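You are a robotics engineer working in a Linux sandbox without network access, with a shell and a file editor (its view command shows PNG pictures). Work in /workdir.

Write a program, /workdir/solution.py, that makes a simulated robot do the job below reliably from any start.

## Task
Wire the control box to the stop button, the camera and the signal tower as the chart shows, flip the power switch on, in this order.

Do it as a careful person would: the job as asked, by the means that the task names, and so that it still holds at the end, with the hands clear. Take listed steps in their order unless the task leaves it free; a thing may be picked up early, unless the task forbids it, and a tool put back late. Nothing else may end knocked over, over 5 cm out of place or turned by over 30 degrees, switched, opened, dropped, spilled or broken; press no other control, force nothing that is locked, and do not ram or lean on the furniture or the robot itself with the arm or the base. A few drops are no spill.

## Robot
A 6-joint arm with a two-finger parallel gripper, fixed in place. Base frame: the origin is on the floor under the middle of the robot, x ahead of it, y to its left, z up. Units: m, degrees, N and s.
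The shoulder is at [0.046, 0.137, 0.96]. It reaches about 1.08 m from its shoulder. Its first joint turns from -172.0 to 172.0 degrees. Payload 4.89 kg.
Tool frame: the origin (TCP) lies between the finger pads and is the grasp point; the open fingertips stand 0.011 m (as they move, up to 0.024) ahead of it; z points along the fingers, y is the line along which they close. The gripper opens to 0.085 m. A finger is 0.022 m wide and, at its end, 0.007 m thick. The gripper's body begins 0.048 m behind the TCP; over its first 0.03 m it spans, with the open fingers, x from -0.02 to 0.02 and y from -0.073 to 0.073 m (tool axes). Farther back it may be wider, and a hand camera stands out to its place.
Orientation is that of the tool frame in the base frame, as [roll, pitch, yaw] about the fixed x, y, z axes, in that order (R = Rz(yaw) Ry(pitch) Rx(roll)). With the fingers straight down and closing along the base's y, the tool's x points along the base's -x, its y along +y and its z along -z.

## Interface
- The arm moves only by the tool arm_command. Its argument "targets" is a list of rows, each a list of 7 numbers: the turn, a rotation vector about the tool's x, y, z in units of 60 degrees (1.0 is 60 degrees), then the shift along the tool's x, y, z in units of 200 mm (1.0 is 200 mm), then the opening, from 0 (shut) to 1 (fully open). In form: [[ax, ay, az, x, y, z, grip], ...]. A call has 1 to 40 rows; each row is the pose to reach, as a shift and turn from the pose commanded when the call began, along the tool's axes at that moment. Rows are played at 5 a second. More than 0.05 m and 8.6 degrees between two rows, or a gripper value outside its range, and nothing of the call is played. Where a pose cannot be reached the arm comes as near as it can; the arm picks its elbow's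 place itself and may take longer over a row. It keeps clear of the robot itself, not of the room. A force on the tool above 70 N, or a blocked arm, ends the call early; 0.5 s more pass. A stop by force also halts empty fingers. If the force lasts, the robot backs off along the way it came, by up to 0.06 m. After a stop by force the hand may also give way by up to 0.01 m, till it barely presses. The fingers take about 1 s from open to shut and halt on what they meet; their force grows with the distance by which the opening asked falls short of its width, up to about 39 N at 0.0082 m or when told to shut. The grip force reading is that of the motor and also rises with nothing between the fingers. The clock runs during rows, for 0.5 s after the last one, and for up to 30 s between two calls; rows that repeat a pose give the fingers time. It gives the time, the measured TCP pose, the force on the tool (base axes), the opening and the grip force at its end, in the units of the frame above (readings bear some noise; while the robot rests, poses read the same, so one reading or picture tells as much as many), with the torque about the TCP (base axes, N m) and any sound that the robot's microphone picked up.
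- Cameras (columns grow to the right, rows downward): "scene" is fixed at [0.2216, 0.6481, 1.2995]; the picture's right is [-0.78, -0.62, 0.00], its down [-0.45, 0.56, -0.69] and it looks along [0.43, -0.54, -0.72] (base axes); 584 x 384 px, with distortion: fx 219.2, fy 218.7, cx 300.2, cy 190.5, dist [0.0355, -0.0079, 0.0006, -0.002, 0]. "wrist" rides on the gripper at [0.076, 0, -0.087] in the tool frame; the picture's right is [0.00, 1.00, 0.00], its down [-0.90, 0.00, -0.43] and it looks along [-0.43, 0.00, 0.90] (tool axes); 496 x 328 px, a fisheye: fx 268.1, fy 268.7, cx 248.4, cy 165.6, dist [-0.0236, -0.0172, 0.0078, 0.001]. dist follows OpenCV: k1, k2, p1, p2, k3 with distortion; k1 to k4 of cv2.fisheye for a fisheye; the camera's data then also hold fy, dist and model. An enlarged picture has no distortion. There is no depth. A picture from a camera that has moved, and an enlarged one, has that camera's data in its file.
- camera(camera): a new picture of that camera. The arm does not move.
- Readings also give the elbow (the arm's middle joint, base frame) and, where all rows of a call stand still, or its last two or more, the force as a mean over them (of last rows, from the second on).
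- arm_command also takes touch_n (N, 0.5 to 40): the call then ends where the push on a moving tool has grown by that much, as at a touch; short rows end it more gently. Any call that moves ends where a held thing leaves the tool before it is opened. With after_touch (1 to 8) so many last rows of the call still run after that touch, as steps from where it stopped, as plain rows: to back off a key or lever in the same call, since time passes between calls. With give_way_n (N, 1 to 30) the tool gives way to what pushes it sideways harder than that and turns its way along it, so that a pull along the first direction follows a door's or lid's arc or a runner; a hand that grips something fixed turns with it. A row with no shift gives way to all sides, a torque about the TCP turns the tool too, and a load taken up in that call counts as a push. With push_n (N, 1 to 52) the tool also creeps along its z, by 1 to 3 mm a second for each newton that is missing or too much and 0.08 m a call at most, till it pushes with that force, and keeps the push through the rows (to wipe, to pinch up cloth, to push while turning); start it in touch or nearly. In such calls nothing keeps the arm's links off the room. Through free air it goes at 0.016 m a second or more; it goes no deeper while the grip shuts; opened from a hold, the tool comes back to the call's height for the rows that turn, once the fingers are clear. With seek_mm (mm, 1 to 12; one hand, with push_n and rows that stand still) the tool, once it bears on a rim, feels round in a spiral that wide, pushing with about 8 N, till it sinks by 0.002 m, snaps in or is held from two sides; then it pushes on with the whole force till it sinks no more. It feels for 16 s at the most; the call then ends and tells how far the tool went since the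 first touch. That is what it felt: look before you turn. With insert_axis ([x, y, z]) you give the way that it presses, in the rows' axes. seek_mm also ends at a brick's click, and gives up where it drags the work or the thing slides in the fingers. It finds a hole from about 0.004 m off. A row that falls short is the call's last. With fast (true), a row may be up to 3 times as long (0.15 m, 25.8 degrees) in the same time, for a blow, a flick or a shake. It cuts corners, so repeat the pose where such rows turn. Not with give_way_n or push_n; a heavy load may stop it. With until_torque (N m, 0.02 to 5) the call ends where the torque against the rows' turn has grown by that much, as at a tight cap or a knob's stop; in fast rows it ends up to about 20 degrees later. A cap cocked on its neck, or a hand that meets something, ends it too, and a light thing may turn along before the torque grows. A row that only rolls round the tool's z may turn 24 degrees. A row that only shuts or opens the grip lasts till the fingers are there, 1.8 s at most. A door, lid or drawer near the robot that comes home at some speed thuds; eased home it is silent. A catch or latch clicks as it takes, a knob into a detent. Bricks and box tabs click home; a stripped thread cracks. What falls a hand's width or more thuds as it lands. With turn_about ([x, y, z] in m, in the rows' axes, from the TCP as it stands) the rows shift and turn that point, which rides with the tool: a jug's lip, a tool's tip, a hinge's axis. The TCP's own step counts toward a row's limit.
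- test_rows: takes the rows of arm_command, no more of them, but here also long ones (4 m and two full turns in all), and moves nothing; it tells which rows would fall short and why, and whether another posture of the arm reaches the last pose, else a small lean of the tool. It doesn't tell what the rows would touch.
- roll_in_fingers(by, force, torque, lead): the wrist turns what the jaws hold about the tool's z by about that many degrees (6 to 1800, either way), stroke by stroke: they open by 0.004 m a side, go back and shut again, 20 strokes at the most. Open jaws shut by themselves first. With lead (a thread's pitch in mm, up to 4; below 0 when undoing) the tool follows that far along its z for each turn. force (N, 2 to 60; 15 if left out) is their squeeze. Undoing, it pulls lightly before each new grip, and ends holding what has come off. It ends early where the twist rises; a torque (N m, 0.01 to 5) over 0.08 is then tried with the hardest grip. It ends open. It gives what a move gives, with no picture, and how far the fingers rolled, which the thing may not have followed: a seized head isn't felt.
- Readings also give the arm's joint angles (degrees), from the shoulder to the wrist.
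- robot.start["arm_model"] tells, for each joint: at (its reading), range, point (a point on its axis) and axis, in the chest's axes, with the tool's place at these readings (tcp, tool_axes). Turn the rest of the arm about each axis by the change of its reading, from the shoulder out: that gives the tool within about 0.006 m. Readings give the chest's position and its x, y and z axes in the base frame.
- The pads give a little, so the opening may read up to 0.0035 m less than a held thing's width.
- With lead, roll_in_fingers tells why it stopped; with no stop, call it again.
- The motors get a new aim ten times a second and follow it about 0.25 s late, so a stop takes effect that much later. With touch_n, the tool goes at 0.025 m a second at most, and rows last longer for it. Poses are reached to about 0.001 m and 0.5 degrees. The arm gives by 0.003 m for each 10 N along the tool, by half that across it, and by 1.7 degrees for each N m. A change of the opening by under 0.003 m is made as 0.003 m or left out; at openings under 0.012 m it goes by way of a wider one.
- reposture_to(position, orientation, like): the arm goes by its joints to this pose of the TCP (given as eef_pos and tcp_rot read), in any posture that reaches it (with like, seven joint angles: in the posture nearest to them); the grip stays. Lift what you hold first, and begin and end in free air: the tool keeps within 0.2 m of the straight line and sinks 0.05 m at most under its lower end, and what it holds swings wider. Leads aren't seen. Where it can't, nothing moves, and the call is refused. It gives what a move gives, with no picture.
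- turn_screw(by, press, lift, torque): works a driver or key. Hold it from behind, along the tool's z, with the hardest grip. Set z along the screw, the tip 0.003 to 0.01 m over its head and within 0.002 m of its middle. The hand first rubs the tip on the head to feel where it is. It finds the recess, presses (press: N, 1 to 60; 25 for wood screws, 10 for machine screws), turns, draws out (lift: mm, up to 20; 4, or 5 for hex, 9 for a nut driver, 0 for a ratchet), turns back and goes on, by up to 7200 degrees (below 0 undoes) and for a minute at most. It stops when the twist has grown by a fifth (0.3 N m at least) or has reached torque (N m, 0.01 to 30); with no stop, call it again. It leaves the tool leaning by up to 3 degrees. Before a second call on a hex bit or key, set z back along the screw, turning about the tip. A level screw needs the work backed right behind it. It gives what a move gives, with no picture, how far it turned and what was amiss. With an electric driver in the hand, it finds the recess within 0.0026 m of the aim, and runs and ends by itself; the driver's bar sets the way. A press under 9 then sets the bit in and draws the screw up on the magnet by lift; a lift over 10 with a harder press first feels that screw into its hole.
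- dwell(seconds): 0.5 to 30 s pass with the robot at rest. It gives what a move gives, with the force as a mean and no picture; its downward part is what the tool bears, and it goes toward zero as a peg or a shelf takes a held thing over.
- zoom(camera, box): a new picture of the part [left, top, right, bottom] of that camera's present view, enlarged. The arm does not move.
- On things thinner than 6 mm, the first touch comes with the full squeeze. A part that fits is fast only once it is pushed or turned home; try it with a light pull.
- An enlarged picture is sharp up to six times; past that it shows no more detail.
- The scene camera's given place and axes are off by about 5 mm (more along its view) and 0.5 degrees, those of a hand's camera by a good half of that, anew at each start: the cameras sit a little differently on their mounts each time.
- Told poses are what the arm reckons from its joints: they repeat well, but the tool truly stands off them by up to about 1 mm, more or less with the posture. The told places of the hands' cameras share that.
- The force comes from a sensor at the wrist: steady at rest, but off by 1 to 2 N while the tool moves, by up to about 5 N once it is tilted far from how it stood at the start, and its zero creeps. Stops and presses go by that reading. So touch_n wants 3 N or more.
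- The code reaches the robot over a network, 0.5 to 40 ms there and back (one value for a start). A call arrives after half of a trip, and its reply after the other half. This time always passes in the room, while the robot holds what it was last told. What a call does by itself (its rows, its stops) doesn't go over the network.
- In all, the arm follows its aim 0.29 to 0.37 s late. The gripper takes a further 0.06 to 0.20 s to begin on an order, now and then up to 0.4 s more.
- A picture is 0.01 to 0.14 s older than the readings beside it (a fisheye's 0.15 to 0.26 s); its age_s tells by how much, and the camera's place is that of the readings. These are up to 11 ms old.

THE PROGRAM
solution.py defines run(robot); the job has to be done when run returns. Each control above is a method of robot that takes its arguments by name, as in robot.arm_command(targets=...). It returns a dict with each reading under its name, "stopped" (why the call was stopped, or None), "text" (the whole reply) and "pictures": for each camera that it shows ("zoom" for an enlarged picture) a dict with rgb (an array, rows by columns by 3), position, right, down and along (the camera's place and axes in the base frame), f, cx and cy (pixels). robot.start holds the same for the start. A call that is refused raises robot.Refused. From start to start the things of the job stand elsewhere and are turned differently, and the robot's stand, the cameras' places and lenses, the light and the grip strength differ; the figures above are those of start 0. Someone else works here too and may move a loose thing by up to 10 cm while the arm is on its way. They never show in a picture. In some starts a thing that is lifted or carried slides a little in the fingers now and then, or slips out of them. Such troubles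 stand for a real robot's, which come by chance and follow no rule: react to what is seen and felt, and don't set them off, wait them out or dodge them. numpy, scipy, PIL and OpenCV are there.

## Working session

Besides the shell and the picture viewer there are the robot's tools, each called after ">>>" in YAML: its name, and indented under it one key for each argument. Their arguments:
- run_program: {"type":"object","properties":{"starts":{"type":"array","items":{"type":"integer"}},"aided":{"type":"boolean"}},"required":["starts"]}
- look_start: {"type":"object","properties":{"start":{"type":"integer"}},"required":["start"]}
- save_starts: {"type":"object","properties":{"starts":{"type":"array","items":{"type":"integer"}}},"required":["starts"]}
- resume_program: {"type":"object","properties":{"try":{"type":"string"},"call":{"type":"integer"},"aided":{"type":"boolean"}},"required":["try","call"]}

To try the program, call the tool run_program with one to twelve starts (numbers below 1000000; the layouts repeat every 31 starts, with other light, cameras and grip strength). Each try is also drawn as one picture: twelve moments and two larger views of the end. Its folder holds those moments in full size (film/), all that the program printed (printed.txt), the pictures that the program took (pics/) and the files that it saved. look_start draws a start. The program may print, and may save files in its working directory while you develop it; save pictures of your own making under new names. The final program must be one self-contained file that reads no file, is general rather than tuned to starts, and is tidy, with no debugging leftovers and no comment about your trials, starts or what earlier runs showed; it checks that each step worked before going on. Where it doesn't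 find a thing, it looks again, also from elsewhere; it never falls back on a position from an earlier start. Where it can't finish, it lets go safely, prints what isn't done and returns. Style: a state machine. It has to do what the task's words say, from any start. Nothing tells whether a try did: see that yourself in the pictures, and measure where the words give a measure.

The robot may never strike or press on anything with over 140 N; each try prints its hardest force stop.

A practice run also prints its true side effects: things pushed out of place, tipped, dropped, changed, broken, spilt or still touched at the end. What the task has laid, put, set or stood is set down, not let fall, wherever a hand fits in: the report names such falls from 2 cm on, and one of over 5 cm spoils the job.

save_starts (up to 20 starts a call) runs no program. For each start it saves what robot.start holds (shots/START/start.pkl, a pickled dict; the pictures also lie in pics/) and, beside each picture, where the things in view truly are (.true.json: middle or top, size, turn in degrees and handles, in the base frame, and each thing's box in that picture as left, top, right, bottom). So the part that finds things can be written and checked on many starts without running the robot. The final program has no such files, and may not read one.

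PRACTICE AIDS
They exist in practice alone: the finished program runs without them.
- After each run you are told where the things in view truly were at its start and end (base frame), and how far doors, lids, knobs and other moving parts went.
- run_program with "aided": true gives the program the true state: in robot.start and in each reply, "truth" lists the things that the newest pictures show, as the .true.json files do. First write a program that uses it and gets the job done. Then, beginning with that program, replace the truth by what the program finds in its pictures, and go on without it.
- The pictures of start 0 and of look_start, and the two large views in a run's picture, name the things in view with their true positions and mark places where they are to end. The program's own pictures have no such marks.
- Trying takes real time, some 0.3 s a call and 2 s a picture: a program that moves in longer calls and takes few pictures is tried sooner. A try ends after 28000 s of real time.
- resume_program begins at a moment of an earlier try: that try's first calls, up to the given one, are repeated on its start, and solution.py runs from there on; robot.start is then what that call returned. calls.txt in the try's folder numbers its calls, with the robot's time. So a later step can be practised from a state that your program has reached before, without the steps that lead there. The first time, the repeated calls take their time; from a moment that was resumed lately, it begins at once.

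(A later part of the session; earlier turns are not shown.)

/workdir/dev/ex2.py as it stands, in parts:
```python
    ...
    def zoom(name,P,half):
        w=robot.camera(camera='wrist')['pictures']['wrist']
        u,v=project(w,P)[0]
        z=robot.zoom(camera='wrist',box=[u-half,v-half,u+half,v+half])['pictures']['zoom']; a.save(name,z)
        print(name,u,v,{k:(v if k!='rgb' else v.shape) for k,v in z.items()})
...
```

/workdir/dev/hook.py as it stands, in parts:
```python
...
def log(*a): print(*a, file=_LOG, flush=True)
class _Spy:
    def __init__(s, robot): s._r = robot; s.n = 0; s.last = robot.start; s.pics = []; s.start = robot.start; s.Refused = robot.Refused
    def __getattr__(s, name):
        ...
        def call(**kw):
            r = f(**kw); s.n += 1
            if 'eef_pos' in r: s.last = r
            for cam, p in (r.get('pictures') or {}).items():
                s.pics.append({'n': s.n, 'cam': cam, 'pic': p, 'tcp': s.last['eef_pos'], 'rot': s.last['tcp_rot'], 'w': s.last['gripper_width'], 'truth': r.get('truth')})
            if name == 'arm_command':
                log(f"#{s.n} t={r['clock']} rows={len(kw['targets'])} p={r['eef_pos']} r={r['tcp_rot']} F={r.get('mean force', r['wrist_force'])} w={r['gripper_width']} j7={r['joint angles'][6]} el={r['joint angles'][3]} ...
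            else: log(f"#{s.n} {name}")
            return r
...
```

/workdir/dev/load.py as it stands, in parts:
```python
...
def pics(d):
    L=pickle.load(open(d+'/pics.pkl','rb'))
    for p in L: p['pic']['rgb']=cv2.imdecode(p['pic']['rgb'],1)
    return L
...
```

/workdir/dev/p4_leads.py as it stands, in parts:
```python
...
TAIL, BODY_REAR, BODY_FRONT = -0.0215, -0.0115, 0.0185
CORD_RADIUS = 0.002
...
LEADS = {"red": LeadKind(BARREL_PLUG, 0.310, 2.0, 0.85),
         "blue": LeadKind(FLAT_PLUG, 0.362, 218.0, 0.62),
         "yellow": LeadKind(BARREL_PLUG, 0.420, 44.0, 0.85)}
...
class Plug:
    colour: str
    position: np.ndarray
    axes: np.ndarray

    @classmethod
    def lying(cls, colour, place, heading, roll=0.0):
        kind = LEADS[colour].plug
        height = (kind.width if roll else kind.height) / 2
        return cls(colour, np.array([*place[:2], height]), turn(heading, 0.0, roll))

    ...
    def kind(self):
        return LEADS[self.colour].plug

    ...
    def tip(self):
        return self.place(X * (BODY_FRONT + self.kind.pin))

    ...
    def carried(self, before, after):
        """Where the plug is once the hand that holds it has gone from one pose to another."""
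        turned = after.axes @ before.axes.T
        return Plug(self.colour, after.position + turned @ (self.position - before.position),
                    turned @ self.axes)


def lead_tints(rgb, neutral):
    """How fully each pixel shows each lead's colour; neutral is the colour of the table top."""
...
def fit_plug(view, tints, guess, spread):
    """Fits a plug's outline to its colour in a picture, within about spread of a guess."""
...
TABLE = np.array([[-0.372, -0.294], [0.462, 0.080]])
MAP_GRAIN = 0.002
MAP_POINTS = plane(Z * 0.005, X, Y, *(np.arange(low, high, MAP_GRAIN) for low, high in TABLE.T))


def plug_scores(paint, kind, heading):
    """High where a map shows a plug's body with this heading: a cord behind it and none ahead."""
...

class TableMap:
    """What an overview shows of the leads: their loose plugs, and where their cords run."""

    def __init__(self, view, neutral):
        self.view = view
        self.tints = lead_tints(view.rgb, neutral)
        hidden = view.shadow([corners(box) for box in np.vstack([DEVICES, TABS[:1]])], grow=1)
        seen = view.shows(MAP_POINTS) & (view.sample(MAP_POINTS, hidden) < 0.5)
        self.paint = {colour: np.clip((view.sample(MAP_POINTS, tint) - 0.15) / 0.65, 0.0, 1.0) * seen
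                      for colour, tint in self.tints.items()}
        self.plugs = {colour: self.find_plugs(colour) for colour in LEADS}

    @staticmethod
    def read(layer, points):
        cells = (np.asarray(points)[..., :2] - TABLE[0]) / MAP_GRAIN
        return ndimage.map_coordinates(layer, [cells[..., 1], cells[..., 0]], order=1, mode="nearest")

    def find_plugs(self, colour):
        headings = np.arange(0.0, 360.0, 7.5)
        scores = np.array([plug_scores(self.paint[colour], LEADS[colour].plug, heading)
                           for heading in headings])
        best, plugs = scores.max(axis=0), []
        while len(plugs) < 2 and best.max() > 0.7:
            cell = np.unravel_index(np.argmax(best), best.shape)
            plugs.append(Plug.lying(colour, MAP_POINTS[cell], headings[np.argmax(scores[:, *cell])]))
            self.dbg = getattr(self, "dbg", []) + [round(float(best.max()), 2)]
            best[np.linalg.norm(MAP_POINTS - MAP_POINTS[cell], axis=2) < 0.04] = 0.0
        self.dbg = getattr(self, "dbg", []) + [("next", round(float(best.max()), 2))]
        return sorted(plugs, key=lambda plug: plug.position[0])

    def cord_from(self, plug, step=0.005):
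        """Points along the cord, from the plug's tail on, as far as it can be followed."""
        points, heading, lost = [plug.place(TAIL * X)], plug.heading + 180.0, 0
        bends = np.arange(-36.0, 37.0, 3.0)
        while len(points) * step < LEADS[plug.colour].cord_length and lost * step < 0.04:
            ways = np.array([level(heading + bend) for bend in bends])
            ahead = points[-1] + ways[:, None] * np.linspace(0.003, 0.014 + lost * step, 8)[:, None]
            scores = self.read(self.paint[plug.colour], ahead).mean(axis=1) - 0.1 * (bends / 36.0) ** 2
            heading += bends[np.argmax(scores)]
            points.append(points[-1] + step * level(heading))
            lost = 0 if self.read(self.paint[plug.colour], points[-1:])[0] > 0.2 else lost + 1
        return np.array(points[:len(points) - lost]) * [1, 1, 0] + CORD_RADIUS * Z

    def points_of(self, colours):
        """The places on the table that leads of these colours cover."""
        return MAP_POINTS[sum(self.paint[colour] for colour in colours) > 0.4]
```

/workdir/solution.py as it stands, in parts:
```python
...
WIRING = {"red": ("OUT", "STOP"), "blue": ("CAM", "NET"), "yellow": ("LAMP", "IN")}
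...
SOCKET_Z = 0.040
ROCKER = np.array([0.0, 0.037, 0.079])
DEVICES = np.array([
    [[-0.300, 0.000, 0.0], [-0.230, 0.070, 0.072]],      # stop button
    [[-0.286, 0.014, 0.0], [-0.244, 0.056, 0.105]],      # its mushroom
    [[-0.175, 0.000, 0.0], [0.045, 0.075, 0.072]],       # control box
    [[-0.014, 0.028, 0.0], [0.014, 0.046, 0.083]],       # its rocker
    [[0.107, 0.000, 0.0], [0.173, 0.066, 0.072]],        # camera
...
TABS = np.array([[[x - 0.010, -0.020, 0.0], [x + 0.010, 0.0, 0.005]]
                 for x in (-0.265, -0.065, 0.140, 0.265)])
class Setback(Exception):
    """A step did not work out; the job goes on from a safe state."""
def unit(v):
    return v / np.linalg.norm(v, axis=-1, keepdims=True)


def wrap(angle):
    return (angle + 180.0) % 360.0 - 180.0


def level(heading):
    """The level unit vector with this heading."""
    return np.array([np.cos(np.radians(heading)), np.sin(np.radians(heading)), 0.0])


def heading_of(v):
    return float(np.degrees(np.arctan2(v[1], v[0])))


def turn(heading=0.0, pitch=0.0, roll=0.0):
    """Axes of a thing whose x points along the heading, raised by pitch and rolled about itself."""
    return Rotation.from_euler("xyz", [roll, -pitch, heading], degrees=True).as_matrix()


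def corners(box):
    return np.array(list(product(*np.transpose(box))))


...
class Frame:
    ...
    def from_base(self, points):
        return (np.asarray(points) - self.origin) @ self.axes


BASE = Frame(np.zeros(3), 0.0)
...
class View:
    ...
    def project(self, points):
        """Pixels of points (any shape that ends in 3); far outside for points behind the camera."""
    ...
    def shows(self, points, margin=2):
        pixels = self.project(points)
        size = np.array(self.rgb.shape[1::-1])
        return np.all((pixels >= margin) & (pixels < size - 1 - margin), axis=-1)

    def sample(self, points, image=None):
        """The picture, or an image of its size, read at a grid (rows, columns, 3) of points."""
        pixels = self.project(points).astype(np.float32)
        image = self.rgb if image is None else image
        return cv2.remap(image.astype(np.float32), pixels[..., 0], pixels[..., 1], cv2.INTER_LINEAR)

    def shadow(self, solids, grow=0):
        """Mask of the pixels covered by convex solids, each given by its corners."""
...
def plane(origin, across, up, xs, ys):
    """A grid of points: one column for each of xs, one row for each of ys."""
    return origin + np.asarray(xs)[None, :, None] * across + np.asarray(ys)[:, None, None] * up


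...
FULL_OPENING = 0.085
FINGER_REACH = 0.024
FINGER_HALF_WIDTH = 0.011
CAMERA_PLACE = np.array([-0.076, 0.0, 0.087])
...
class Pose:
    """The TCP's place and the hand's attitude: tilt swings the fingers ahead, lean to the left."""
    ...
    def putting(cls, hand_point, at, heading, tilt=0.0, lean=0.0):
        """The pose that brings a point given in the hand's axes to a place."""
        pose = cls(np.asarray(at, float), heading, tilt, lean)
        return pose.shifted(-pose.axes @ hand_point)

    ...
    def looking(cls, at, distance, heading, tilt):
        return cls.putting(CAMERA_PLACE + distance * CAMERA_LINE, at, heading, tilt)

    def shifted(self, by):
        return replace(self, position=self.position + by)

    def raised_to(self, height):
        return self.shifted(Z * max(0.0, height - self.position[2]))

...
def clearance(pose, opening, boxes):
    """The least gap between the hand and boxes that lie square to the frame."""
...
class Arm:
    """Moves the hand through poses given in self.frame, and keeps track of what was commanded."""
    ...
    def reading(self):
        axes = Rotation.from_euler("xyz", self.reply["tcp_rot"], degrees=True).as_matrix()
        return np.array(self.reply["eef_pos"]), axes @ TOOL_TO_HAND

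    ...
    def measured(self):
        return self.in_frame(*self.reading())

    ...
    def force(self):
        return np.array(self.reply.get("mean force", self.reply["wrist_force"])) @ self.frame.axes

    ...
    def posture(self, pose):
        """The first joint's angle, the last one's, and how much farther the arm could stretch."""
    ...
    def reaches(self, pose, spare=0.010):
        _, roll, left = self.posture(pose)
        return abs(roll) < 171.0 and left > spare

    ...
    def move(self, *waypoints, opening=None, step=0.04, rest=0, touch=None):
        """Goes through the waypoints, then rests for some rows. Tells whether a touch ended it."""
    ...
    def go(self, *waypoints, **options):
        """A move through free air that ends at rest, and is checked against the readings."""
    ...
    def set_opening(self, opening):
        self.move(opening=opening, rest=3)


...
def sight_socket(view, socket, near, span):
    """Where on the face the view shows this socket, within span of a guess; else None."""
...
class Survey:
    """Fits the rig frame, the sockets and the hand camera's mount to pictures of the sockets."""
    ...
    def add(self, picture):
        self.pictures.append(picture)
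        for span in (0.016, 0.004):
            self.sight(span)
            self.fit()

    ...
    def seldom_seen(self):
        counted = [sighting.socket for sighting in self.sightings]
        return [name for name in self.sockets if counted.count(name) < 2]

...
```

View /workdir/tmp/a.png

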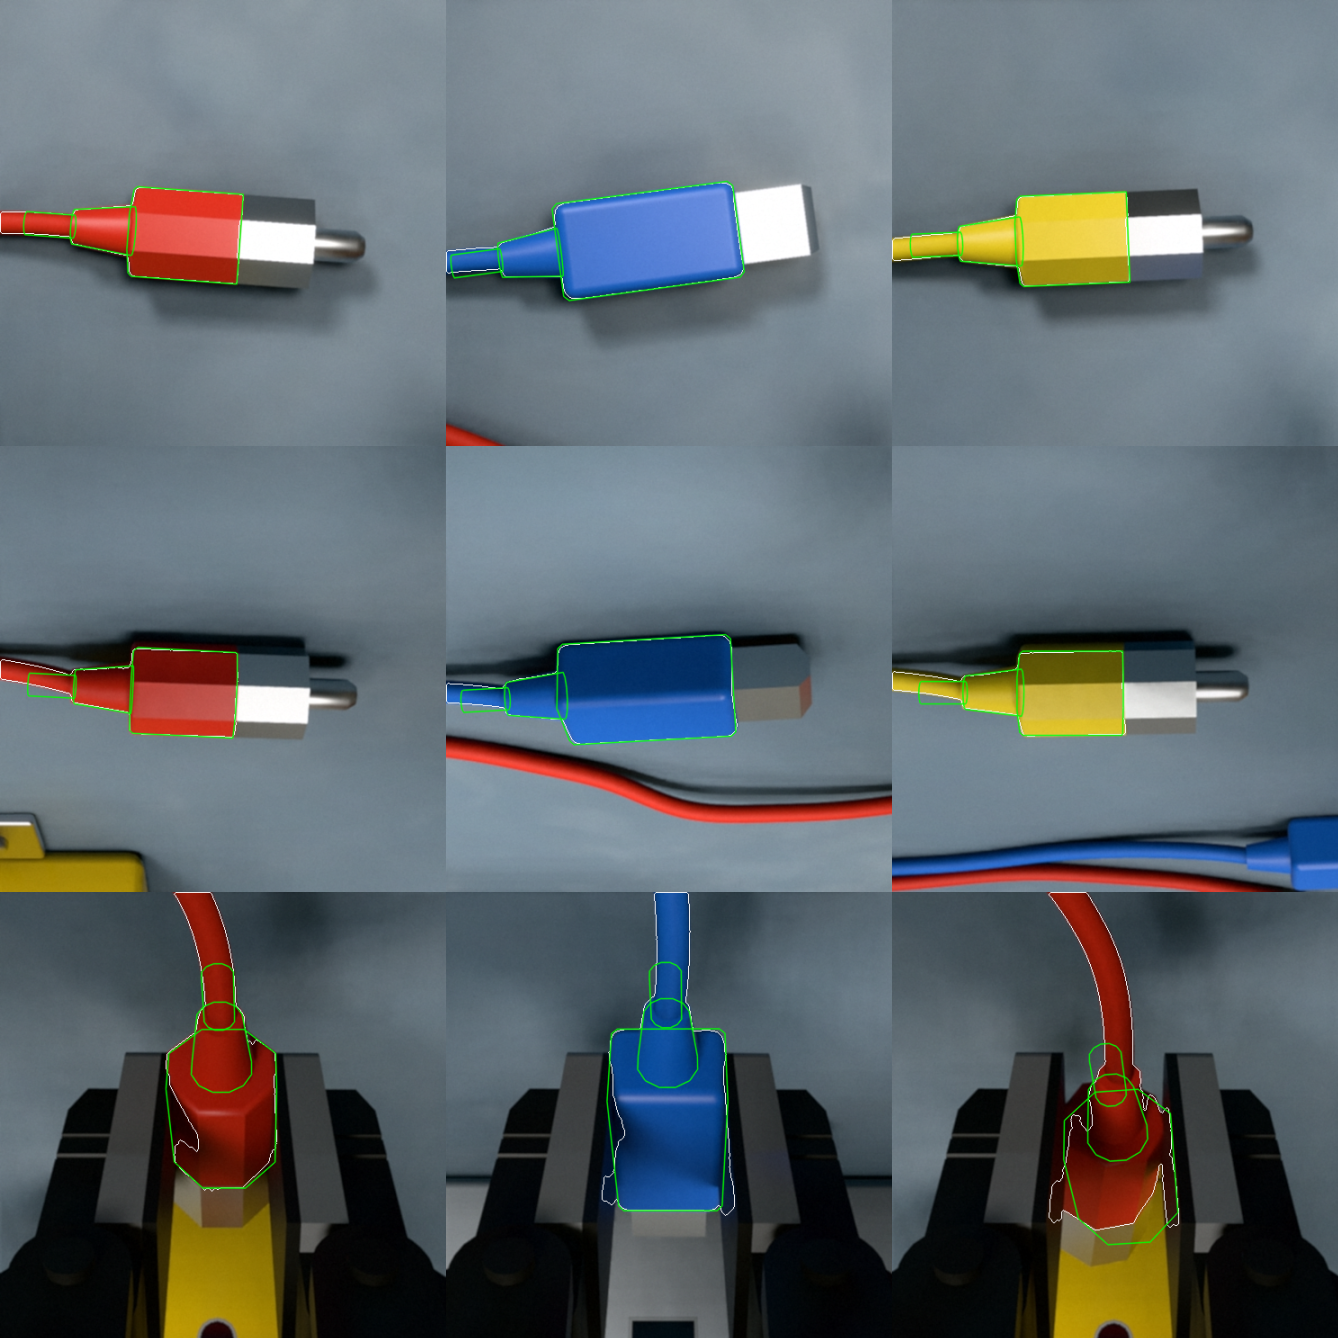

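```bash
cd /workdir && python3 - <<'E'
s=open('dev/p4_leads.py').read()
a=s.index('class TableMap')
s=s[:a]+'''class TableMap:
    """What an overview shows of the leads: their loose plugs, and where their cords run."""

    def __init__(self, view, neutral, seated):
        """seated: for each socket, the plug that was put into it."""
        tints = lead_tints(view.rgb, neutral)
        self.view = view  # dev
        self.seated = {socket: plug for socket, plug in seated.items()
                       if tints[plug.colour][view.shadow([plug.place(plug.kind.painted)])].mean() > 0.25}
        hidden = view.shadow([corners(box) for box in (*DEVICES, TABS[0])], grow=1)
        hidden |= view.shadow([corners(plug.box) for plug in self.seated.values()], grow=3)
        seen = view.shows(MAP_POINTS) & (view.sample(MAP_POINTS, hidden) < 0.5)
        self.paint = {colour: np.clip((view.sample(MAP_POINTS, tint) - 0.13) / 0.5, 0.0, 1.0) * seen
                      for colour, tint in tints.items()}
        self.plugs = {colour: self.find_plugs(colour) for colour in LEADS}

    def open_sockets(self, colour):
        return [socket for socket in WIRING[colour] if socket not in self.seated]

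    def shade(self, colour, points):
        cells = (np.asarray(points)[..., :2] - TABLE[0]) / MAP_GRAIN
        return ndimage.map_coordinates(self.paint[colour], [cells[..., 1], cells[..., 0]], order=1)

    def find_plugs(self, colour):
        """The lead's loose plugs, from left to right."""
        plugs, wanted = [], len(self.open_sockets(colour))
        if not wanted:
            return plugs
        headings = np.arange(0.0, 360.0, 10.0)
        scores = np.array([plug_scores(self.paint[colour], LEADS[colour].plug, heading)
                           for heading in headings])
        while len(plugs) < wanted and scores.max() > 0.7:
            index, *cell = np.unravel_index(np.argmax(scores), scores.shape)
            place = MAP_POINTS[tuple(cell)]
            ways = [Plug.lying(colour, place, headings[index] + half_turn) for half_turn in (0.0, 180.0)]
            lengths = [min(len(self.cord_from(way)), 12) for way in ways]
            log('   plug?', colour, np.round(place[:2], 3), headings[index], round(float(scores.max()), 2), lengths)  # dev
            if min(lengths) < 12:
                plugs.append(ways[np.argmax(lengths)])
            scores[:, np.linalg.norm(MAP_POINTS - place, axis=2) < 0.035] = 0.0
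        return sorted(plugs, key=lambda plug: plug.position[0])

    def cord_from(self, plug):
        """Points along the cord, from the plug's tail on, as far as it can be followed."""
        points, heading, lost = [plug.place(TAIL * X)], plug.heading + 180.0, 0
        bends = np.arange(-36.0, 37.0, 3.0)
        while len(points) * CORD_STEP < LEADS[plug.colour].cord_length and lost * CORD_STEP < 0.04:
            ways = np.array([level(heading + bend) for bend in bends])
            ahead = ways[:, None] * np.linspace(0.003, 0.014 + lost * CORD_STEP, 8)[:, None]
            scores = self.shade(plug.colour, points[-1] + ahead).mean(axis=1) - 0.1 * (bends / 36.0) ** 2
            heading += bends[np.argmax(scores)]
            points.append(points[-1] + CORD_STEP * level(heading))
            lost = 0 if self.shade(plug.colour, points[-1:])[0] > 0.2 else lost + 1
        return np.array(points[:len(points) - lost]) * [1, 1, 0] + CORD_RADIUS * Z

    def points_of(self, colours):
        """The places on the table that leads of these colours cover."""
        return MAP_POINTS[sum(self.paint[colour] for colour in colours) > 0.5]
'''
s=s.replace("MAP_GRAIN = 0.002\n","MAP_GRAIN = 0.002\nCORD_STEP = 0.005\n")
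open('dev/p4_leads.py','w').write(s)
E
cat > dev/p5_plans.py <<'E'


# --------------------------------------------------------------------------------- planning

HOVER = 0.06
CARRY_HEIGHT = 0.052
WORK_AREA = np.array([[-0.335, -0.262], [0.415, -0.075]])
Grasp = namedtuple("Grasp", "pose opening")
Tug = namedtuple("Tug", "colour grasp goal")


def pinching(point, heading, tilt):
    """The pose that has a point between the pads, and the fingertips on the table."""
    sine, cosine = np.sin(np.radians(abs(tilt))), np.cos(np.radians(tilt))
    height = FINGER_REACH * cosine + FINGER_HALF_WIDTH * sine
    return Pose.putting(-Z * (height - point[2]) / cosine, point, heading, tilt)


def within(area, points):
    points = np.asarray(points)[..., :2]
    return np.all((points >= area[0]) & (points <= area[1]), axis=-1)


def dragged(chain, goals):
    """Where a limp chain of points ends up when its first point is led straight to each goal."""
    links = np.linalg.norm(np.diff(chain, axis=0), axis=1)
    chains = np.repeat(chain[:, None], len(goals), axis=1)
    for share in np.linspace(0.0, 1.0, 16)[1:]:
        chains[0] = chain[0] + (goals - chain[0]) * share
        for k, link in enumerate(links):
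            chains[k + 1] = chains[k] + link * unit(chains[k + 1] - chains[k] + 1e-9)
    return chains.transpose(1, 0, 2)


class Planner:
    """Finds grasps and tugs that suit the arm and the table as the last overview showed it."""

    def __init__(self, arm, table):
        self.arm, self.table = arm, table
        self.fixed = np.vstack([DEVICES, TABS, *([plug.box] for plug in table.seated.values())])
        self.foreign = {colour: table.points_of(set(LEADS) - {colour}) for colour in LEADS}

    def suits(self, grasp):
        """Whether the hand can come down to the grasp from above."""
        poses = [grasp.pose.shifted(Z * rise) for rise in (0.0, HOVER / 2, HOVER)]
        return all(self.arm.reaches(pose) and clearance(pose, grasp.opening, self.fixed) > 0.004
                   for pose in poses)

    def crowded(self, colour, point, heading, opening):
        """Whether another lead lies where the fingers would come down and close."""
        along, across, _ = ((self.foreign[colour] - point) @ turn(heading)).T
        return np.any((abs(along) < 0.015) & (abs(across) < opening / 2 + 0.009))

    def plug_grasp(self, plug):
        for tilt, slack in product((20.0, 25.0, 15.0, 30.0), (0.015, 0.008)):
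            grasp = Grasp(pinching(plug.position, plug.heading, tilt), plug.kind.width + slack)
            if not self.crowded(plug.colour, plug.position, plug.heading, grasp.opening) and self.suits(grasp):
                return grasp
        return None

    def cord_grasp(self, colour, point, heading):
        opening = 0.016
        if self.crowded(colour, point, heading, opening):
            return None
        grasps = (Grasp(pinching(point, heading + half_turn, tilt), opening)
                  for tilt in (0.0, 8.0, -8.0) for half_turn in (0.0, 180.0))
        return next(filter(self.suits, grasps), None)

    def openness(self, plug):
        """How much room there is around a plug, up to what is plenty."""
        gaps = np.linalg.norm((self.foreign[plug.colour] - plug.position)[:, :2], axis=1)
        edge = min(*(plug.position[:2] - WORK_AREA[0]), *(WORK_AREA[1] - plug.position[:2]))
        return min(0.05, gaps.min(initial=1.0), 0.02 + edge)

    def tug(self, plug):
        """A pull on its cord that should leave the plug where it can be taken."""
        cord = self.table.cord_from(plug)
        anchors = [other.place(TAIL * X) for other in self.table.seated.values()
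                   if other.colour == plug.colour]
        shifts = np.array([level(heading) * length for heading in np.arange(0.0, 360.0, 30.0)
                           for length in (0.05, 0.09, 0.13, 0.17)])
        options = []
        for index in range(5, len(cord) - 2, 2):
            tether = LEADS[plug.colour].cord_length - index * CORD_STEP
            if anchors and tether < 0.12:
                break
            grasp = self.cord_grasp(plug.colour, cord[index], heading_of(cord[index - 2] - cord[index + 2]))
            if grasp is None:
                continue
            goals = cord[index] + shifts
            goals = goals[within(WORK_AREA, goals)]
            for anchor in anchors:
                goals = goals[np.linalg.norm(goals - anchor, axis=1) < tether - 0.04]
            chain = np.vstack([cord[index:1:-4], cord[0], plug.position * [1, 1, 0] + CORD_RADIUS * Z])
            for goal, (*_, tail, place) in zip(goals, dragged(chain, goals)):
                moved = Plug.lying(plug.colour, place, heading_of(place - tail))
                cost = (0.1 * np.linalg.norm(goal - cord[index]) + 0.1 * index * CORD_STEP
                        + 0.0001 * abs(wrap(moved.heading - plug.heading)) - self.openness(moved))
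                if np.linalg.norm(moved.position - plug.position) > 0.02:
                    options.append((cost, moved, Tug(plug.colour, grasp, grasp.pose.shifted(goal - cord[index]))))
        options = [option[1:] for option in sorted(options, key=lambda option: option[0])
                   if self.arm.reaches(option[2].goal)][:200]
        freeing = (tug for moved, tug in options if self.plug_grasp(moved))
        return next(freeing, options[0][1] if options else None)
E
cat > dev/p6_job.py <<'E'


# ---------------------------------------------------------------------------------- the job

# Hand camera views of the sockets: x along the row, heading, tilt and distance.
SOCKET_VIEWS = [(-0.07, 90, 40, 0.25), (-0.20, 120, 40, 0.22), (-0.15, 55, 30, 0.23), (0.02, 120, 40, 0.22),
                (0.14, 90, 25, 0.24), (0.20, 60, 40, 0.22), (0.24, 90, 40, 0.22)]
# Hand camera places for an overview of the table, with the hand's tilt.
OVERVIEWS = [((0.02, -0.18, 0.38), -5.5), ((-0.12, -0.16, 0.33), -8.0), ((0.14, -0.22, 0.34), -3.0)]
# How far a plug may be from where it is expected: shifts along and turns about its own axes.
LYING_SPREAD = np.array([0.010, 0.010, 0.001, 5.0, 4.0, 15.0])
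HELD_SPREAD = np.array([0.004, 0.0015, 0.002, 1.0, 10.0, 1.0])
SEATED_SPREAD = np.array([0.004, 0.001, 0.0003, 10.0, 1.0, 1.0])
# Where a plug is tried on its socket, one place after the other.
TRIES = np.array([(0, 0, 0), (0, 0, -1.8), (0, 0, 1.8), (1.4, 0, 0), (-1.4, 0, 0), (0, 0, -3.5), (0, 0, 3.5)]) / 1000
STAND_OFF = 0.030
HARDEST_PUSH = 54.0
MOST_SETBACKS = 40
MOST_OVERVIEWS = 70


class Job:
    """The state machine: each state is a method that returns the next one."""

    def __init__(self, robot):
        self.robot = robot
        self.arm = Arm(robot)
        self.survey = self.neutral = self.table = self.planner = None
        self.seated = {}
        self.plug = self.grasp = self.socket = self.tug = None
        self.held = None
        self.powered = False
        self.setbacks = self.overviews = self.blind_looks = self.tries = 0

    def run(self):
        state = self.find_rig
        while state:
            log('STATE', state.__name__)  # dev
            try:
                state = state()
            except (Setback, self.robot.Refused) as trouble:
                print(f"{state.__name__}: {trouble}")
                log('SETBACK', state.__name__, trouble)  # dev
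                self.setbacks += 1
                state = self.recover if self.setbacks <= MOST_SETBACKS else None
        self.report()

    # ------------------------------------------------------------------------------ helpers

    def picture(self):
        return self.robot.camera(camera="wrist")["pictures"]["wrist"]

    def close_up(self, points):
        """An enlarged view of the points, or None if the hand camera does not show them."""
        picture = self.survey.pictures[0]
        position, axes = self.arm.reading()
        lens = axes @ self.lens
        now = {**picture, "position": position + lens[:, 3], "right": lens[:, 0], "down": lens[:, 1],
               "along": lens[:, 2]}
        pixels = self.survey.view(now).project(points)
        size = np.array(picture["rgb"].shape[1::-1])
        side = np.clip(np.ptp(pixels, axis=0).max(), 90, size.min())
        corner = np.clip((pixels.min(axis=0) + pixels.max(axis=0) - side) / 2, 0, size - side)
        box = [int(value) for value in (*corner, *corner + side)]
        return self.survey.view(self.robot.zoom(camera="wrist", box=box)["pictures"]["zoom"])

    def sight_plug(self, guess, spread, also=()):
        around = guess.place(corners([[TAIL - 0.012, -0.02, -0.01], [0.035, 0.02, 0.01]]))
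        view = self.close_up(np.vstack([around, *also]))
        fit = fit_plug(view, lead_tints(view.rgb, self.neutral), guess, spread)
        dev_fit(self, view, guess, fit)  # dev
        return fit, view

    def obstacles(self):
        return np.vstack([DEVICES, *([plug.box] for plug in self.seated.values())])

    def travel(self, goal, opening):
        """Takes the empty hand to a pose, over everything that stands on the table."""
        wide = max(opening, self.arm.opening)
        for height in (0.09, 0.12, 0.15, 0.19, 0.24):
            above = [self.arm.pose.raised_to(height), goal.raised_to(height)]
            way = self.arm.way(above, 0.02)[len(self.arm.way(above[:1], 0.02)) - 1:]
            if all(clearance(pose, wide, self.obstacles()) > 0.012 for pose in way):
                break
        if above[0].position[2] > self.arm.pose.position[2] + 0.001:
            self.arm.move(above[0], step=0.025)
        self.arm.go(above[1], goal, opening=opening)

    def touch_down(self, pose, beyond=0.004):
        """Lowers the hand to a pose until it feels something. Gives how far short of it that was."""
        if not self.arm.move(pose.shifted(Z * 0.012), step=0.01, touch=6.0):
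            self.arm.move(pose.shifted(-Z * beyond), step=0.002, touch=4.0)
        return self.arm.measured.position[2] - pose.position[2]

    def holding(self, plug, lean=0.0):
        """The hand's pose that puts the held plug at another's place, along its heading and level."""
        tilt = np.clip(-self.held.pitch, 11.0, 32.0)
        pose = Pose.putting(self.held.tip, plug.tip, plug.heading - self.held.heading, tilt, lean)
        return pose

    def at_socket(self, depth):
        """The hand's pose that has the held plug's tip so deep in its socket."""
        socket = self.survey.sockets[self.socket]
        seated = Plug.seated(self.held.colour, socket)
        leans = (0.0, 10.0, -10.0, 20.0, -20.0) if seated.kind.round_pin else (0.0,)
        poses = [self.holding(seated, lean) for lean in leans]
        pose = next((pose for pose in poses if self.arm.reaches(pose, 0.04)),
                    max(poses, key=lambda pose: self.arm.posture(pose)[2]))
        return pose.shifted(Y * (depth - seated.kind.pin))

    def held_plug(self):
        return self.held.carried(Pose(np.zeros(3), 0.0), self.arm.measured)

    def check_hold(self):
        if abs(self.arm.width - self.held.kind.width) > 0.0035:
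            raise Setback(f"the {self.held.colour} plug has left the fingers")

    # ------------------------------------------------------------------------ finding things

    def find_rig(self):
        """Finds the row of devices roughly: in the scene camera, else by a look around."""
        self.arm.frame = BASE
        scene = self.robot.camera(camera="scene") if self.setbacks else self.robot.start
        rig = find_rig(scene["pictures"]["scene"])
        for bearing, tilt in [(b, t) for t in (15.0, 30.0) for b in (50.0, 20.0, 80.0, -10.0, -40.0)]:
            if rig is not None:
                break
            self.arm.go(Pose(level(bearing) * 0.5 + Z * 1.15, bearing, tilt))
            rig = find_rig(self.picture())
        if rig is None:
            raise Setback("the devices are nowhere to be seen")
        self.arm.frame = rig
        return self.survey_sockets

    def survey_sockets(self):
        """Measures the sockets and the hand camera's mount."""
        for x in (0.0, -0.06, 0.06):
            pose = Pose.looking([x, 0.0, 0.06], 0.42, 90.0, 10.0)
            if self.arm.reaches(pose):
                self.arm.go(pose.raised_to(self.arm.pose.position[2]), pose)
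                rig = find_rig(self.picture())
                if rig is not None:
                    break
        else:
            raise Setback("the hand camera does not show the devices")
        survey = Survey(rig)
        for x, heading, tilt, distance in SOCKET_VIEWS:
            self.arm.frame = survey.frame
            pose = Pose.looking([x, 0.0, SOCKET_Z], distance, heading, tilt)
            if self.arm.reaches(pose):
                self.arm.go(pose)
                survey.add(self.picture())
        if survey.seldom_seen():
            raise Setback(f"no clear sight of the sockets {survey.seldom_seen()}")
        position, axes = self.arm.reading()
        last = survey.pictures[-1]
        self.lens = axes.T @ np.column_stack([last["right"], last["down"], last["along"],
                                              last["position"] - position])
        self.survey, self.arm.frame = survey, survey.frame
        dev_survey(self)  # dev
        return self.look_over

    def look_over(self):
        """Takes an overview of the table."""
        self.overviews += 1
        if self.overviews > MOST_OVERVIEWS:
            return self.withdraw
        place, tilt = OVERVIEWS[self.blind_looks % len(OVERVIEWS)]
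        self.travel(Pose.putting(CAMERA_PLACE, place, 90.0, tilt), FULL_OPENING)
        view = self.survey.view(self.picture())
        bare = MAP_POINTS[within(WORK_AREA, MAP_POINTS) & view.shows(MAP_POINTS)]
        self.neutral = np.median(view.rgb[tuple(np.int32(view.project(bare)).T[::-1])], axis=0)
        self.table = TableMap(view, self.neutral, self.seated)
        self.seated = dict(self.table.seated)
        self.planner = Planner(self.arm, self.table)
        dev_map(self)  # dev
        return self.choose

    def choose(self):
        """Picks the next thing to do for the first lead of the chart that is not yet wired."""
        colour = next((colour for colour in WIRING if self.table.open_sockets(colour)), None)
        if colour is None:
            return self.check_wiring
        sockets, plugs = self.table.open_sockets(colour), self.table.plugs[colour]
        if len(plugs) < len(sockets):
            self.blind_looks += 1
            if not plugs or self.blind_looks % len(OVERVIEWS):
                raise Setback(f"a {colour} plug is not in sight")
        self.blind_looks = 0
        for self.plug, self.socket in zip(plugs, sockets):
            self.grasp = self.planner.plug_grasp(self.plug)
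            if self.grasp:
                return self.hover_over_plug
        self.tug = next(filter(None, map(self.planner.tug, plugs)), None)
        if self.tug is None:
            self.blind_looks += 1
            raise Setback(f"there is no room to take the {colour} lead")
        return self.pull_cord

    # ------------------------------------------------------------------------ moving a lead

    def hover_over_plug(self):
        """Goes over the chosen plug and measures it from close by."""
        for _ in range(3):
            self.travel(self.grasp.pose.shifted(Z * HOVER), self.grasp.opening)
            fit, _ = self.sight_plug(self.plug, LYING_SPREAD)
            if fit.overlap < 0.7:
                raise Setback(f"the {self.plug.colour} plug is not where it was seen")
            moved = np.linalg.norm(fit.plug.position - self.plug.position)
            self.plug, self.grasp = fit.plug, self.planner.plug_grasp(fit.plug)
            if self.grasp is None:
                self.tug = self.planner.tug(self.plug)
                if self.tug is None:
                    raise Setback(f"there is no room to take the {self.plug.colour} plug")
                return self.pull_cord
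            if moved < 0.012:
                return self.take_plug
        raise Setback(f"the {self.plug.colour} plug does not lie still")

    def take_plug(self):
        self.arm.go(self.grasp.pose.shifted(Z * 0.03), opening=self.grasp.opening, step=0.02)
        short = self.touch_down(self.grasp.pose)
        log('   short', round(short * 1e3, 1))  # dev
        if short > 0.003:
            raise Setback("the fingers came down on something")
        self.arm.move(self.arm.measured.shifted(Z * 0.0008), rest=1)
        self.arm.set_opening(0.0)
        plug = self.plug.carried(self.arm.measured, Pose(np.zeros(3), 0.0))
        self.held = Plug(plug.colour, plug.position * [1, 0, 1], turn(0.0, plug.pitch))
        if abs(self.arm.width - plug.kind.width) > 0.0009:
            raise Setback(f"the {plug.colour} plug does not sit square in the fingers")
        return self.carry_to_socket

    def carry(self, *waypoints):
        """Moves what is held, but does not pull hard on it."""
        if self.arm.move(*waypoints, step=0.02, touch=9.0):
            raise Setback("the lead has caught on something")

    def carry_to_socket(self):
        front = self.at_socket(-STAND_OFF)
        rise = Z * (CARRY_HEIGHT - SOCKET_Z)
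        lifted = self.arm.pose.shifted(Z * (CARRY_HEIGHT - self.held_plug().position[2]))
        lined_up = self.at_socket(-0.07).shifted(rise)
        for back in (0.0, 0.02, 0.04, 0.07, 0.10):
            route = [lifted, lifted.shifted(-Y * back), lined_up]
            if all(clearance(pose, self.arm.width, self.obstacles()) > 0.004
                   and pose.place(self.held.tip)[1] < max(-0.035, lifted.place(self.held.tip)[1] + 0.002)
                   for pose in self.arm.way(route, 0.01)[5:]):
                break
        self.carry(*route)
        self.check_hold()
        self.arm.go(front, step=0.01)
        self.tries = 0
        return self.aim

    def pull_cord(self):
        """Pinches a cord and draws it to another place."""
        pose, opening = self.tug.grasp
        log('   tug', self.tug)  # dev
        self.travel(pose.shifted(Z * HOVER), opening)
        if self.touch_down(pose) > 0.0025:
            raise Setback("the fingers came down on something")
        self.arm.move(self.arm.measured.shifted(Z * 0.0004), rest=1)
        self.arm.set_opening(0.0)
        lift = Z * 0.022
        self.carry(pose.shifted(lift), self.tug.goal.shifted(lift), self.tug.goal.shifted(Z * 0.004))
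        self.arm.set_opening(opening)
        return self.look_over

    # ---------------------------------------------------------------------------- plugging in

    def aim(self):
        """Measures the held plug and its socket in one picture."""
        self.check_hold()
        socket = self.survey.sockets[self.socket]
        around = socket + corners([[-0.014, 0.0, -0.013], [0.014, 0.0, 0.013]])
        fit, view = self.sight_plug(self.held_plug(), HELD_SPREAD, [around])
        if fit.overlap < 0.7:
            raise Setback(f"the {self.held.colour} plug has shifted too far in the fingers")
        self.held = fit.plug.carried(self.arm.measured, Pose(np.zeros(3), 0.0))
        seen = sight_socket(view, self.socket, socket, 0.003)
        self.socket_shift = np.zeros(3) if seen is None else seen - socket
        log('   held', np.round(self.held.position * 1e3, 1), round(self.held.pitch, 1), round(self.held.heading, 1), 'socket', seen is not None and np.round(self.socket_shift * 1e3, 1))  # dev
        if not 7.0 < -self.held.pitch < 36.0 or self.held.position[0] < -0.005:
            raise Setback(f"the {self.held.colour} plug has shifted too far in the fingers")
        return self.push_home

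    def push_home(self):
        """Pushes the plug in step by step until it snaps home; backs off if it meets the rim."""
        shift = self.socket_shift + TRIES[self.tries]
        travel, pin = -0.005, self.held.kind.pin
        wanted = self.at_socket(travel).shifted(shift).place(self.held.tip)
        for _ in range(3):
            self.arm.move(self.at_socket(travel).shifted(shift), step=0.008, rest=2)
            miss = (wanted - self.held_plug().tip) * [1, 0, 1]
            log('   miss', np.round(miss * 1e3, 1))  # dev
            if np.linalg.norm(miss) < 0.0004:
                break
            shift = shift + miss
        idle, self.arm.sounds = self.arm.force, []
        depth = push = 0.0
        while push < HARDEST_PUSH and travel < pin + 0.028 and (push < 13.0 or depth > 0.0025):
            travel += 0.004 if push < 5.0 else 0.0025
            self.arm.move(self.at_socket(travel).shifted(shift), step=0.002, rest=2)
            push, depth = (idle - self.arm.force)[1], self.held_plug().tip[1]
            log('   push', round(travel * 1e3, 1), round(depth * 1e3, 1), np.round(idle - self.arm.force, 1), self.arm.sounds[-1], dev_truth(self, self.held_plug()))  # dev
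            if any("snap" in sound for sound in self.arm.sounds):
                return self.let_go_of_plug
        self.arm.go(self.at_socket(-0.004).shifted(shift), self.at_socket(-STAND_OFF), step=0.006)
        self.tries += 1
        if self.tries == len(TRIES):
            raise Setback(f"the {self.held.colour} plug does not go into {self.socket}")
        return self.aim

    def let_go_of_plug(self):
        """Takes the push off the plug, opens, backs away and looks whether the plug stays home."""
        for _ in range(3):
            if -self.arm.force[1] < 4.0:
                break
            self.arm.move(self.arm.pose.shifted(Y * (self.arm.force[1] + 2.0) / 3000.0), step=0.003, rest=2)
        colour, self.held = self.held.colour, None
        self.arm.set_opening(0.030)
        self.arm.go(self.arm.pose.shifted(self.arm.pose.axes[:, 2] * 0.03), self.arm.pose.shifted(Z * 0.06 - Y * 0.02), step=0.015)
        self.seated[self.socket] = Plug.seated(colour, self.survey.sockets[self.socket])
        if not self.is_home(self.socket):
            raise Setback(f"the {colour} plug does not stay in {self.socket}")
        return self.look_over

    def is_home(self, socket):
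        fit, _ = self.sight_plug(self.seated[socket], SEATED_SPREAD)
        return fit.overlap > 0.7 and (self.seated[socket].position - fit.plug.position)[1] < 0.003

    # ------------------------------------------------------------------------------ finishing

    def check_wiring(self):
        return self.switch_on

    def switch_on(self):
        """Presses the rocker's ON end with the shut fingers until it clicks."""
        top = Pose(ROCKER + X * 0.008 + Z * (FINGER_REACH + 0.004), 90.0)
        self.travel(top.shifted(Z * 0.04), 0.0)
        self.arm.sounds = []
        first = self.touch_down(top)
        idle = self.arm.force
        while not any("click" in sound for sound in self.arm.sounds):
            if (self.arm.force - idle)[2] > 45.0 or self.arm.pose.position[2] < top.position[2] - 0.025:
                raise Setback("the power switch does not click")
            self.arm.move(self.arm.pose.shifted(-Z * 0.002), rest=2)
        self.arm.go(top.shifted(Z * 0.013), step=0.01)
        log('   rocker', first, self.touch_down(top, 0.008))  # dev
        self.powered = True
        return self.withdraw

    def recover(self):
        """Sets down what the fingers hold, and starts again from a look at the table."""
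        if self.survey is None:
            return self.find_rig
        if self.held is not None and self.arm.width > 0.008:
            pose = self.arm.pose
            back = pose.shifted(Y * min(0.0, -0.085 - self.held_plug().position[1]))
            self.arm.move(back, step=0.01, touch=12.0)
            self.touch_down(self.arm.pose.shifted(-Z * (self.held_plug().position[2] - 0.007)))
        self.held = None
        self.arm.set_opening(max(self.arm.opening, self.arm.width + 0.010))
        return self.look_over

    def withdraw(self):
        place, tilt = OVERVIEWS[0]
        self.travel(Pose.putting(CAMERA_PLACE, place, 90.0, tilt), FULL_OPENING)
        self.picture()  # dev
        return None

    def report(self):
        missing = [f"the {colour} lead is not in {socket}" for colour, sockets in WIRING.items()
                   for socket in sockets if socket not in self.seated]
        missing += [] if self.powered else ["the power is not on"]
        print("Not done: " + "; ".join(missing) if missing else "All three leads are wired and the power is on.")


def run(robot):
    Job(robot).run()
E
cat >> dev/hook.py <<'E'
_N = [0]
def dev_survey(job):
    _pk.dump((job.survey.frame.origin, job.survey.frame.yaw, job.survey.mount), open('sv.pkl', 'wb'))
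    log('   survey', job.survey.frame, np.round(job.survey.mount * 1e3, 1), len(job.survey.sightings))
def dev_truth(job, plug):
    tr = job.robot.truth
    if not tr: return ''
    F = job.arm.frame
    L = [t for t in tr if t['name'] == plug.colour + ' plug']
    if not L: return ''
    t = min(L, key=lambda t: np.linalg.norm(F.from_base(t['centre']) - plug.position))
    h = t['yaw'] + 90 - F.yaw
    c = plug.place(X * (0.005 if plug.colour == 'blue' else 0.003))
    return f"TRUE-est {np.round((F.from_base(t['centre']) - c) @ turn(plug.heading) * 1e3, 1)} dh={wrap(h - plug.heading):.1f} tilt={t['tilt']} pitch={plug.pitch:.1f}"
def dev_fit(job, view, guess, fit):
    im = view.rgb[..., ::-1].copy()
    if fit.mask is not None: im[fit.mask ^ ndimage.binary_erosion(fit.mask)] = (255, 255, 255)
    for s in fit.plug.kind.solids:
        cv2.polylines(im, [cv2.convexHull(np.int32(view.project(fit.plug.place(s)) * 16))], True, (0, 255, 0), 1, cv2.LINE_AA, 4)
    cv2.putText(im, f"#{job.robot.n} {fit.overlap:.2f}", (4, 490), 0, 0.7, (0, 255, 255), 2)
    cv2.imwrite(f"fit{job.robot.n:03d}.jpg", im)
    job.robot.pics[-1]['guess'] = (guess.colour, guess.position, guess.axes); job.robot.pics[-1]['neutral'] = job.neutral
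    log('   fit', guess.colour, round(fit.overlap, 2), np.round(fit.plug.position * 1e3, 1), round(fit.plug.heading, 1), 'moved', np.round((fit.plug.position - guess.position) @ guess.axes * 1e3, 1), dev_truth(job, fit.plug))
def dev_map(job):
    M = job.table
    g = plane(Z * 0.005, X, Y, np.arange(-0.42, 0.5, 0.001), np.arange(0.05, -0.33, -0.001))
    im = np.ascontiguousarray(M.view.sample(g).astype(np.uint8)[..., ::-1])
    px = lambda p: (int((p[0] + 0.42) * 1000), int((0.05 - p[1]) * 1000))
    for L in M.plugs.values():
        for p in L: cv2.arrowedLine(im, px(p.place(X * 0.02)), px(p.place(X * 0.05)), (0, 255, 0), 1)
    cv2.putText(im, f"#{job.robot.n}", (4, 372), 0, 0.8, (0, 255, 255), 2)
    cv2.imwrite(f"map{job.robot.n:03d}.jpg", im)
    log('   map', list(M.seated), {c: [(*np.int32(p.position[:2] * 1e3).tolist(), int(p.heading)) for p in L] for c, L in M.plugs.items()})
E
sed -i "s|s.start = robot.start; s.Refused|s.start = robot.start; s.truth = None; s.Refused|; s|            if 'eef_pos' in r: s.last = r|            if 'eef_pos' in r: s.last = r\n            s.truth = r.get('truth') or s.truth|" dev/hook.py
cat > dev/build.sh <<'E'
#!/bin/bash
# build.sh dev | final
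cd /workdir/dev
if [ "$1" = dev ]; then cat p[1-9]_*.py hook.py > ../solution.py
else cat p[1-9]_*.py | grep -v '# dev$' > ../solution.py; fi
python3 -m py_compile ../solution.py && wc -l ../solution.py; rm -rf ../__pycache__
E
chmod +x dev/build.sh; dev/build.sh dev
```

```text
1345 ../solution.py
```

>>> run_program:
  starts: [0]
  aided: true

```text
start 0: the program ran to its end; ended at 409 s after 235 calls; force stops 0; side effects: none; picture: runs/013_start0/film.png
truly, at the start (base frame, m): red lead middle [0.404, 0.494, 0.744]; red plug middle [0.227, 0.502, 0.747], turned 86.0 degrees; red plug middle [0.579, 0.462, 0.748], turned -108.0 degrees; blue lead middle [0.591, 0.485, 0.743]; blue plug middle [0.388, 0.455, 0.746], turned 98.0 degrees; blue plug middle [0.793, 0.512, 0.746], turned -82.0 degrees; yellow lead middle [0.68, 0.389, 0.743]; yellow plug middle [0.448, 0.375, 0.747], turned 93.0 degrees; yellow plug middle [0.913, 0.397, 0.747], turned -87.0 degrees; power switch middle [0.545, 0.632, 0.816], turned to -10.0 degrees (shut -10.0, open 10.0)
truly, at the end (base frame, m): red lead middle [0.352, 0.487, 0.762]; red plug middle [0.28, 0.579, 0.78], turned -1.0 degrees; red plug middle [0.405, 0.579, 0.78], turned 0.0 degrees; blue lead middle [0.603, 0.48, 0.759]; blue plug middle [0.505, 0.581, 0.78], turned 0.0 degrees; blue plug middle [0.685, 0.581, 0.78], turned 0.0 degrees; yellow lead middle [0.689, 0.472, 0.758]; yellow plug middle [0.555, 0.579, 0.78], turned 0.0 degrees; yellow plug middle [0.81, 0.579, 0.78], turned 0.0 degrees; power switch middle [0.545, 0.632, 0.816], turned to 10.0 degrees (shut -10.0, open 10.0); wiring chart middle [0.569, 0.838, 0.873], turned -11.0 degrees
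truly, parts that move: power switch turns from -10 (shut) to 10 (open) degrees: -10 at the start, -10 to 10 on the way, 10 at the end
take_plug: the yellow plug does not sit square in the fingers
take_plug: the yellow plug does not sit square in the fingers
All three leads are wired and the power is on.
```

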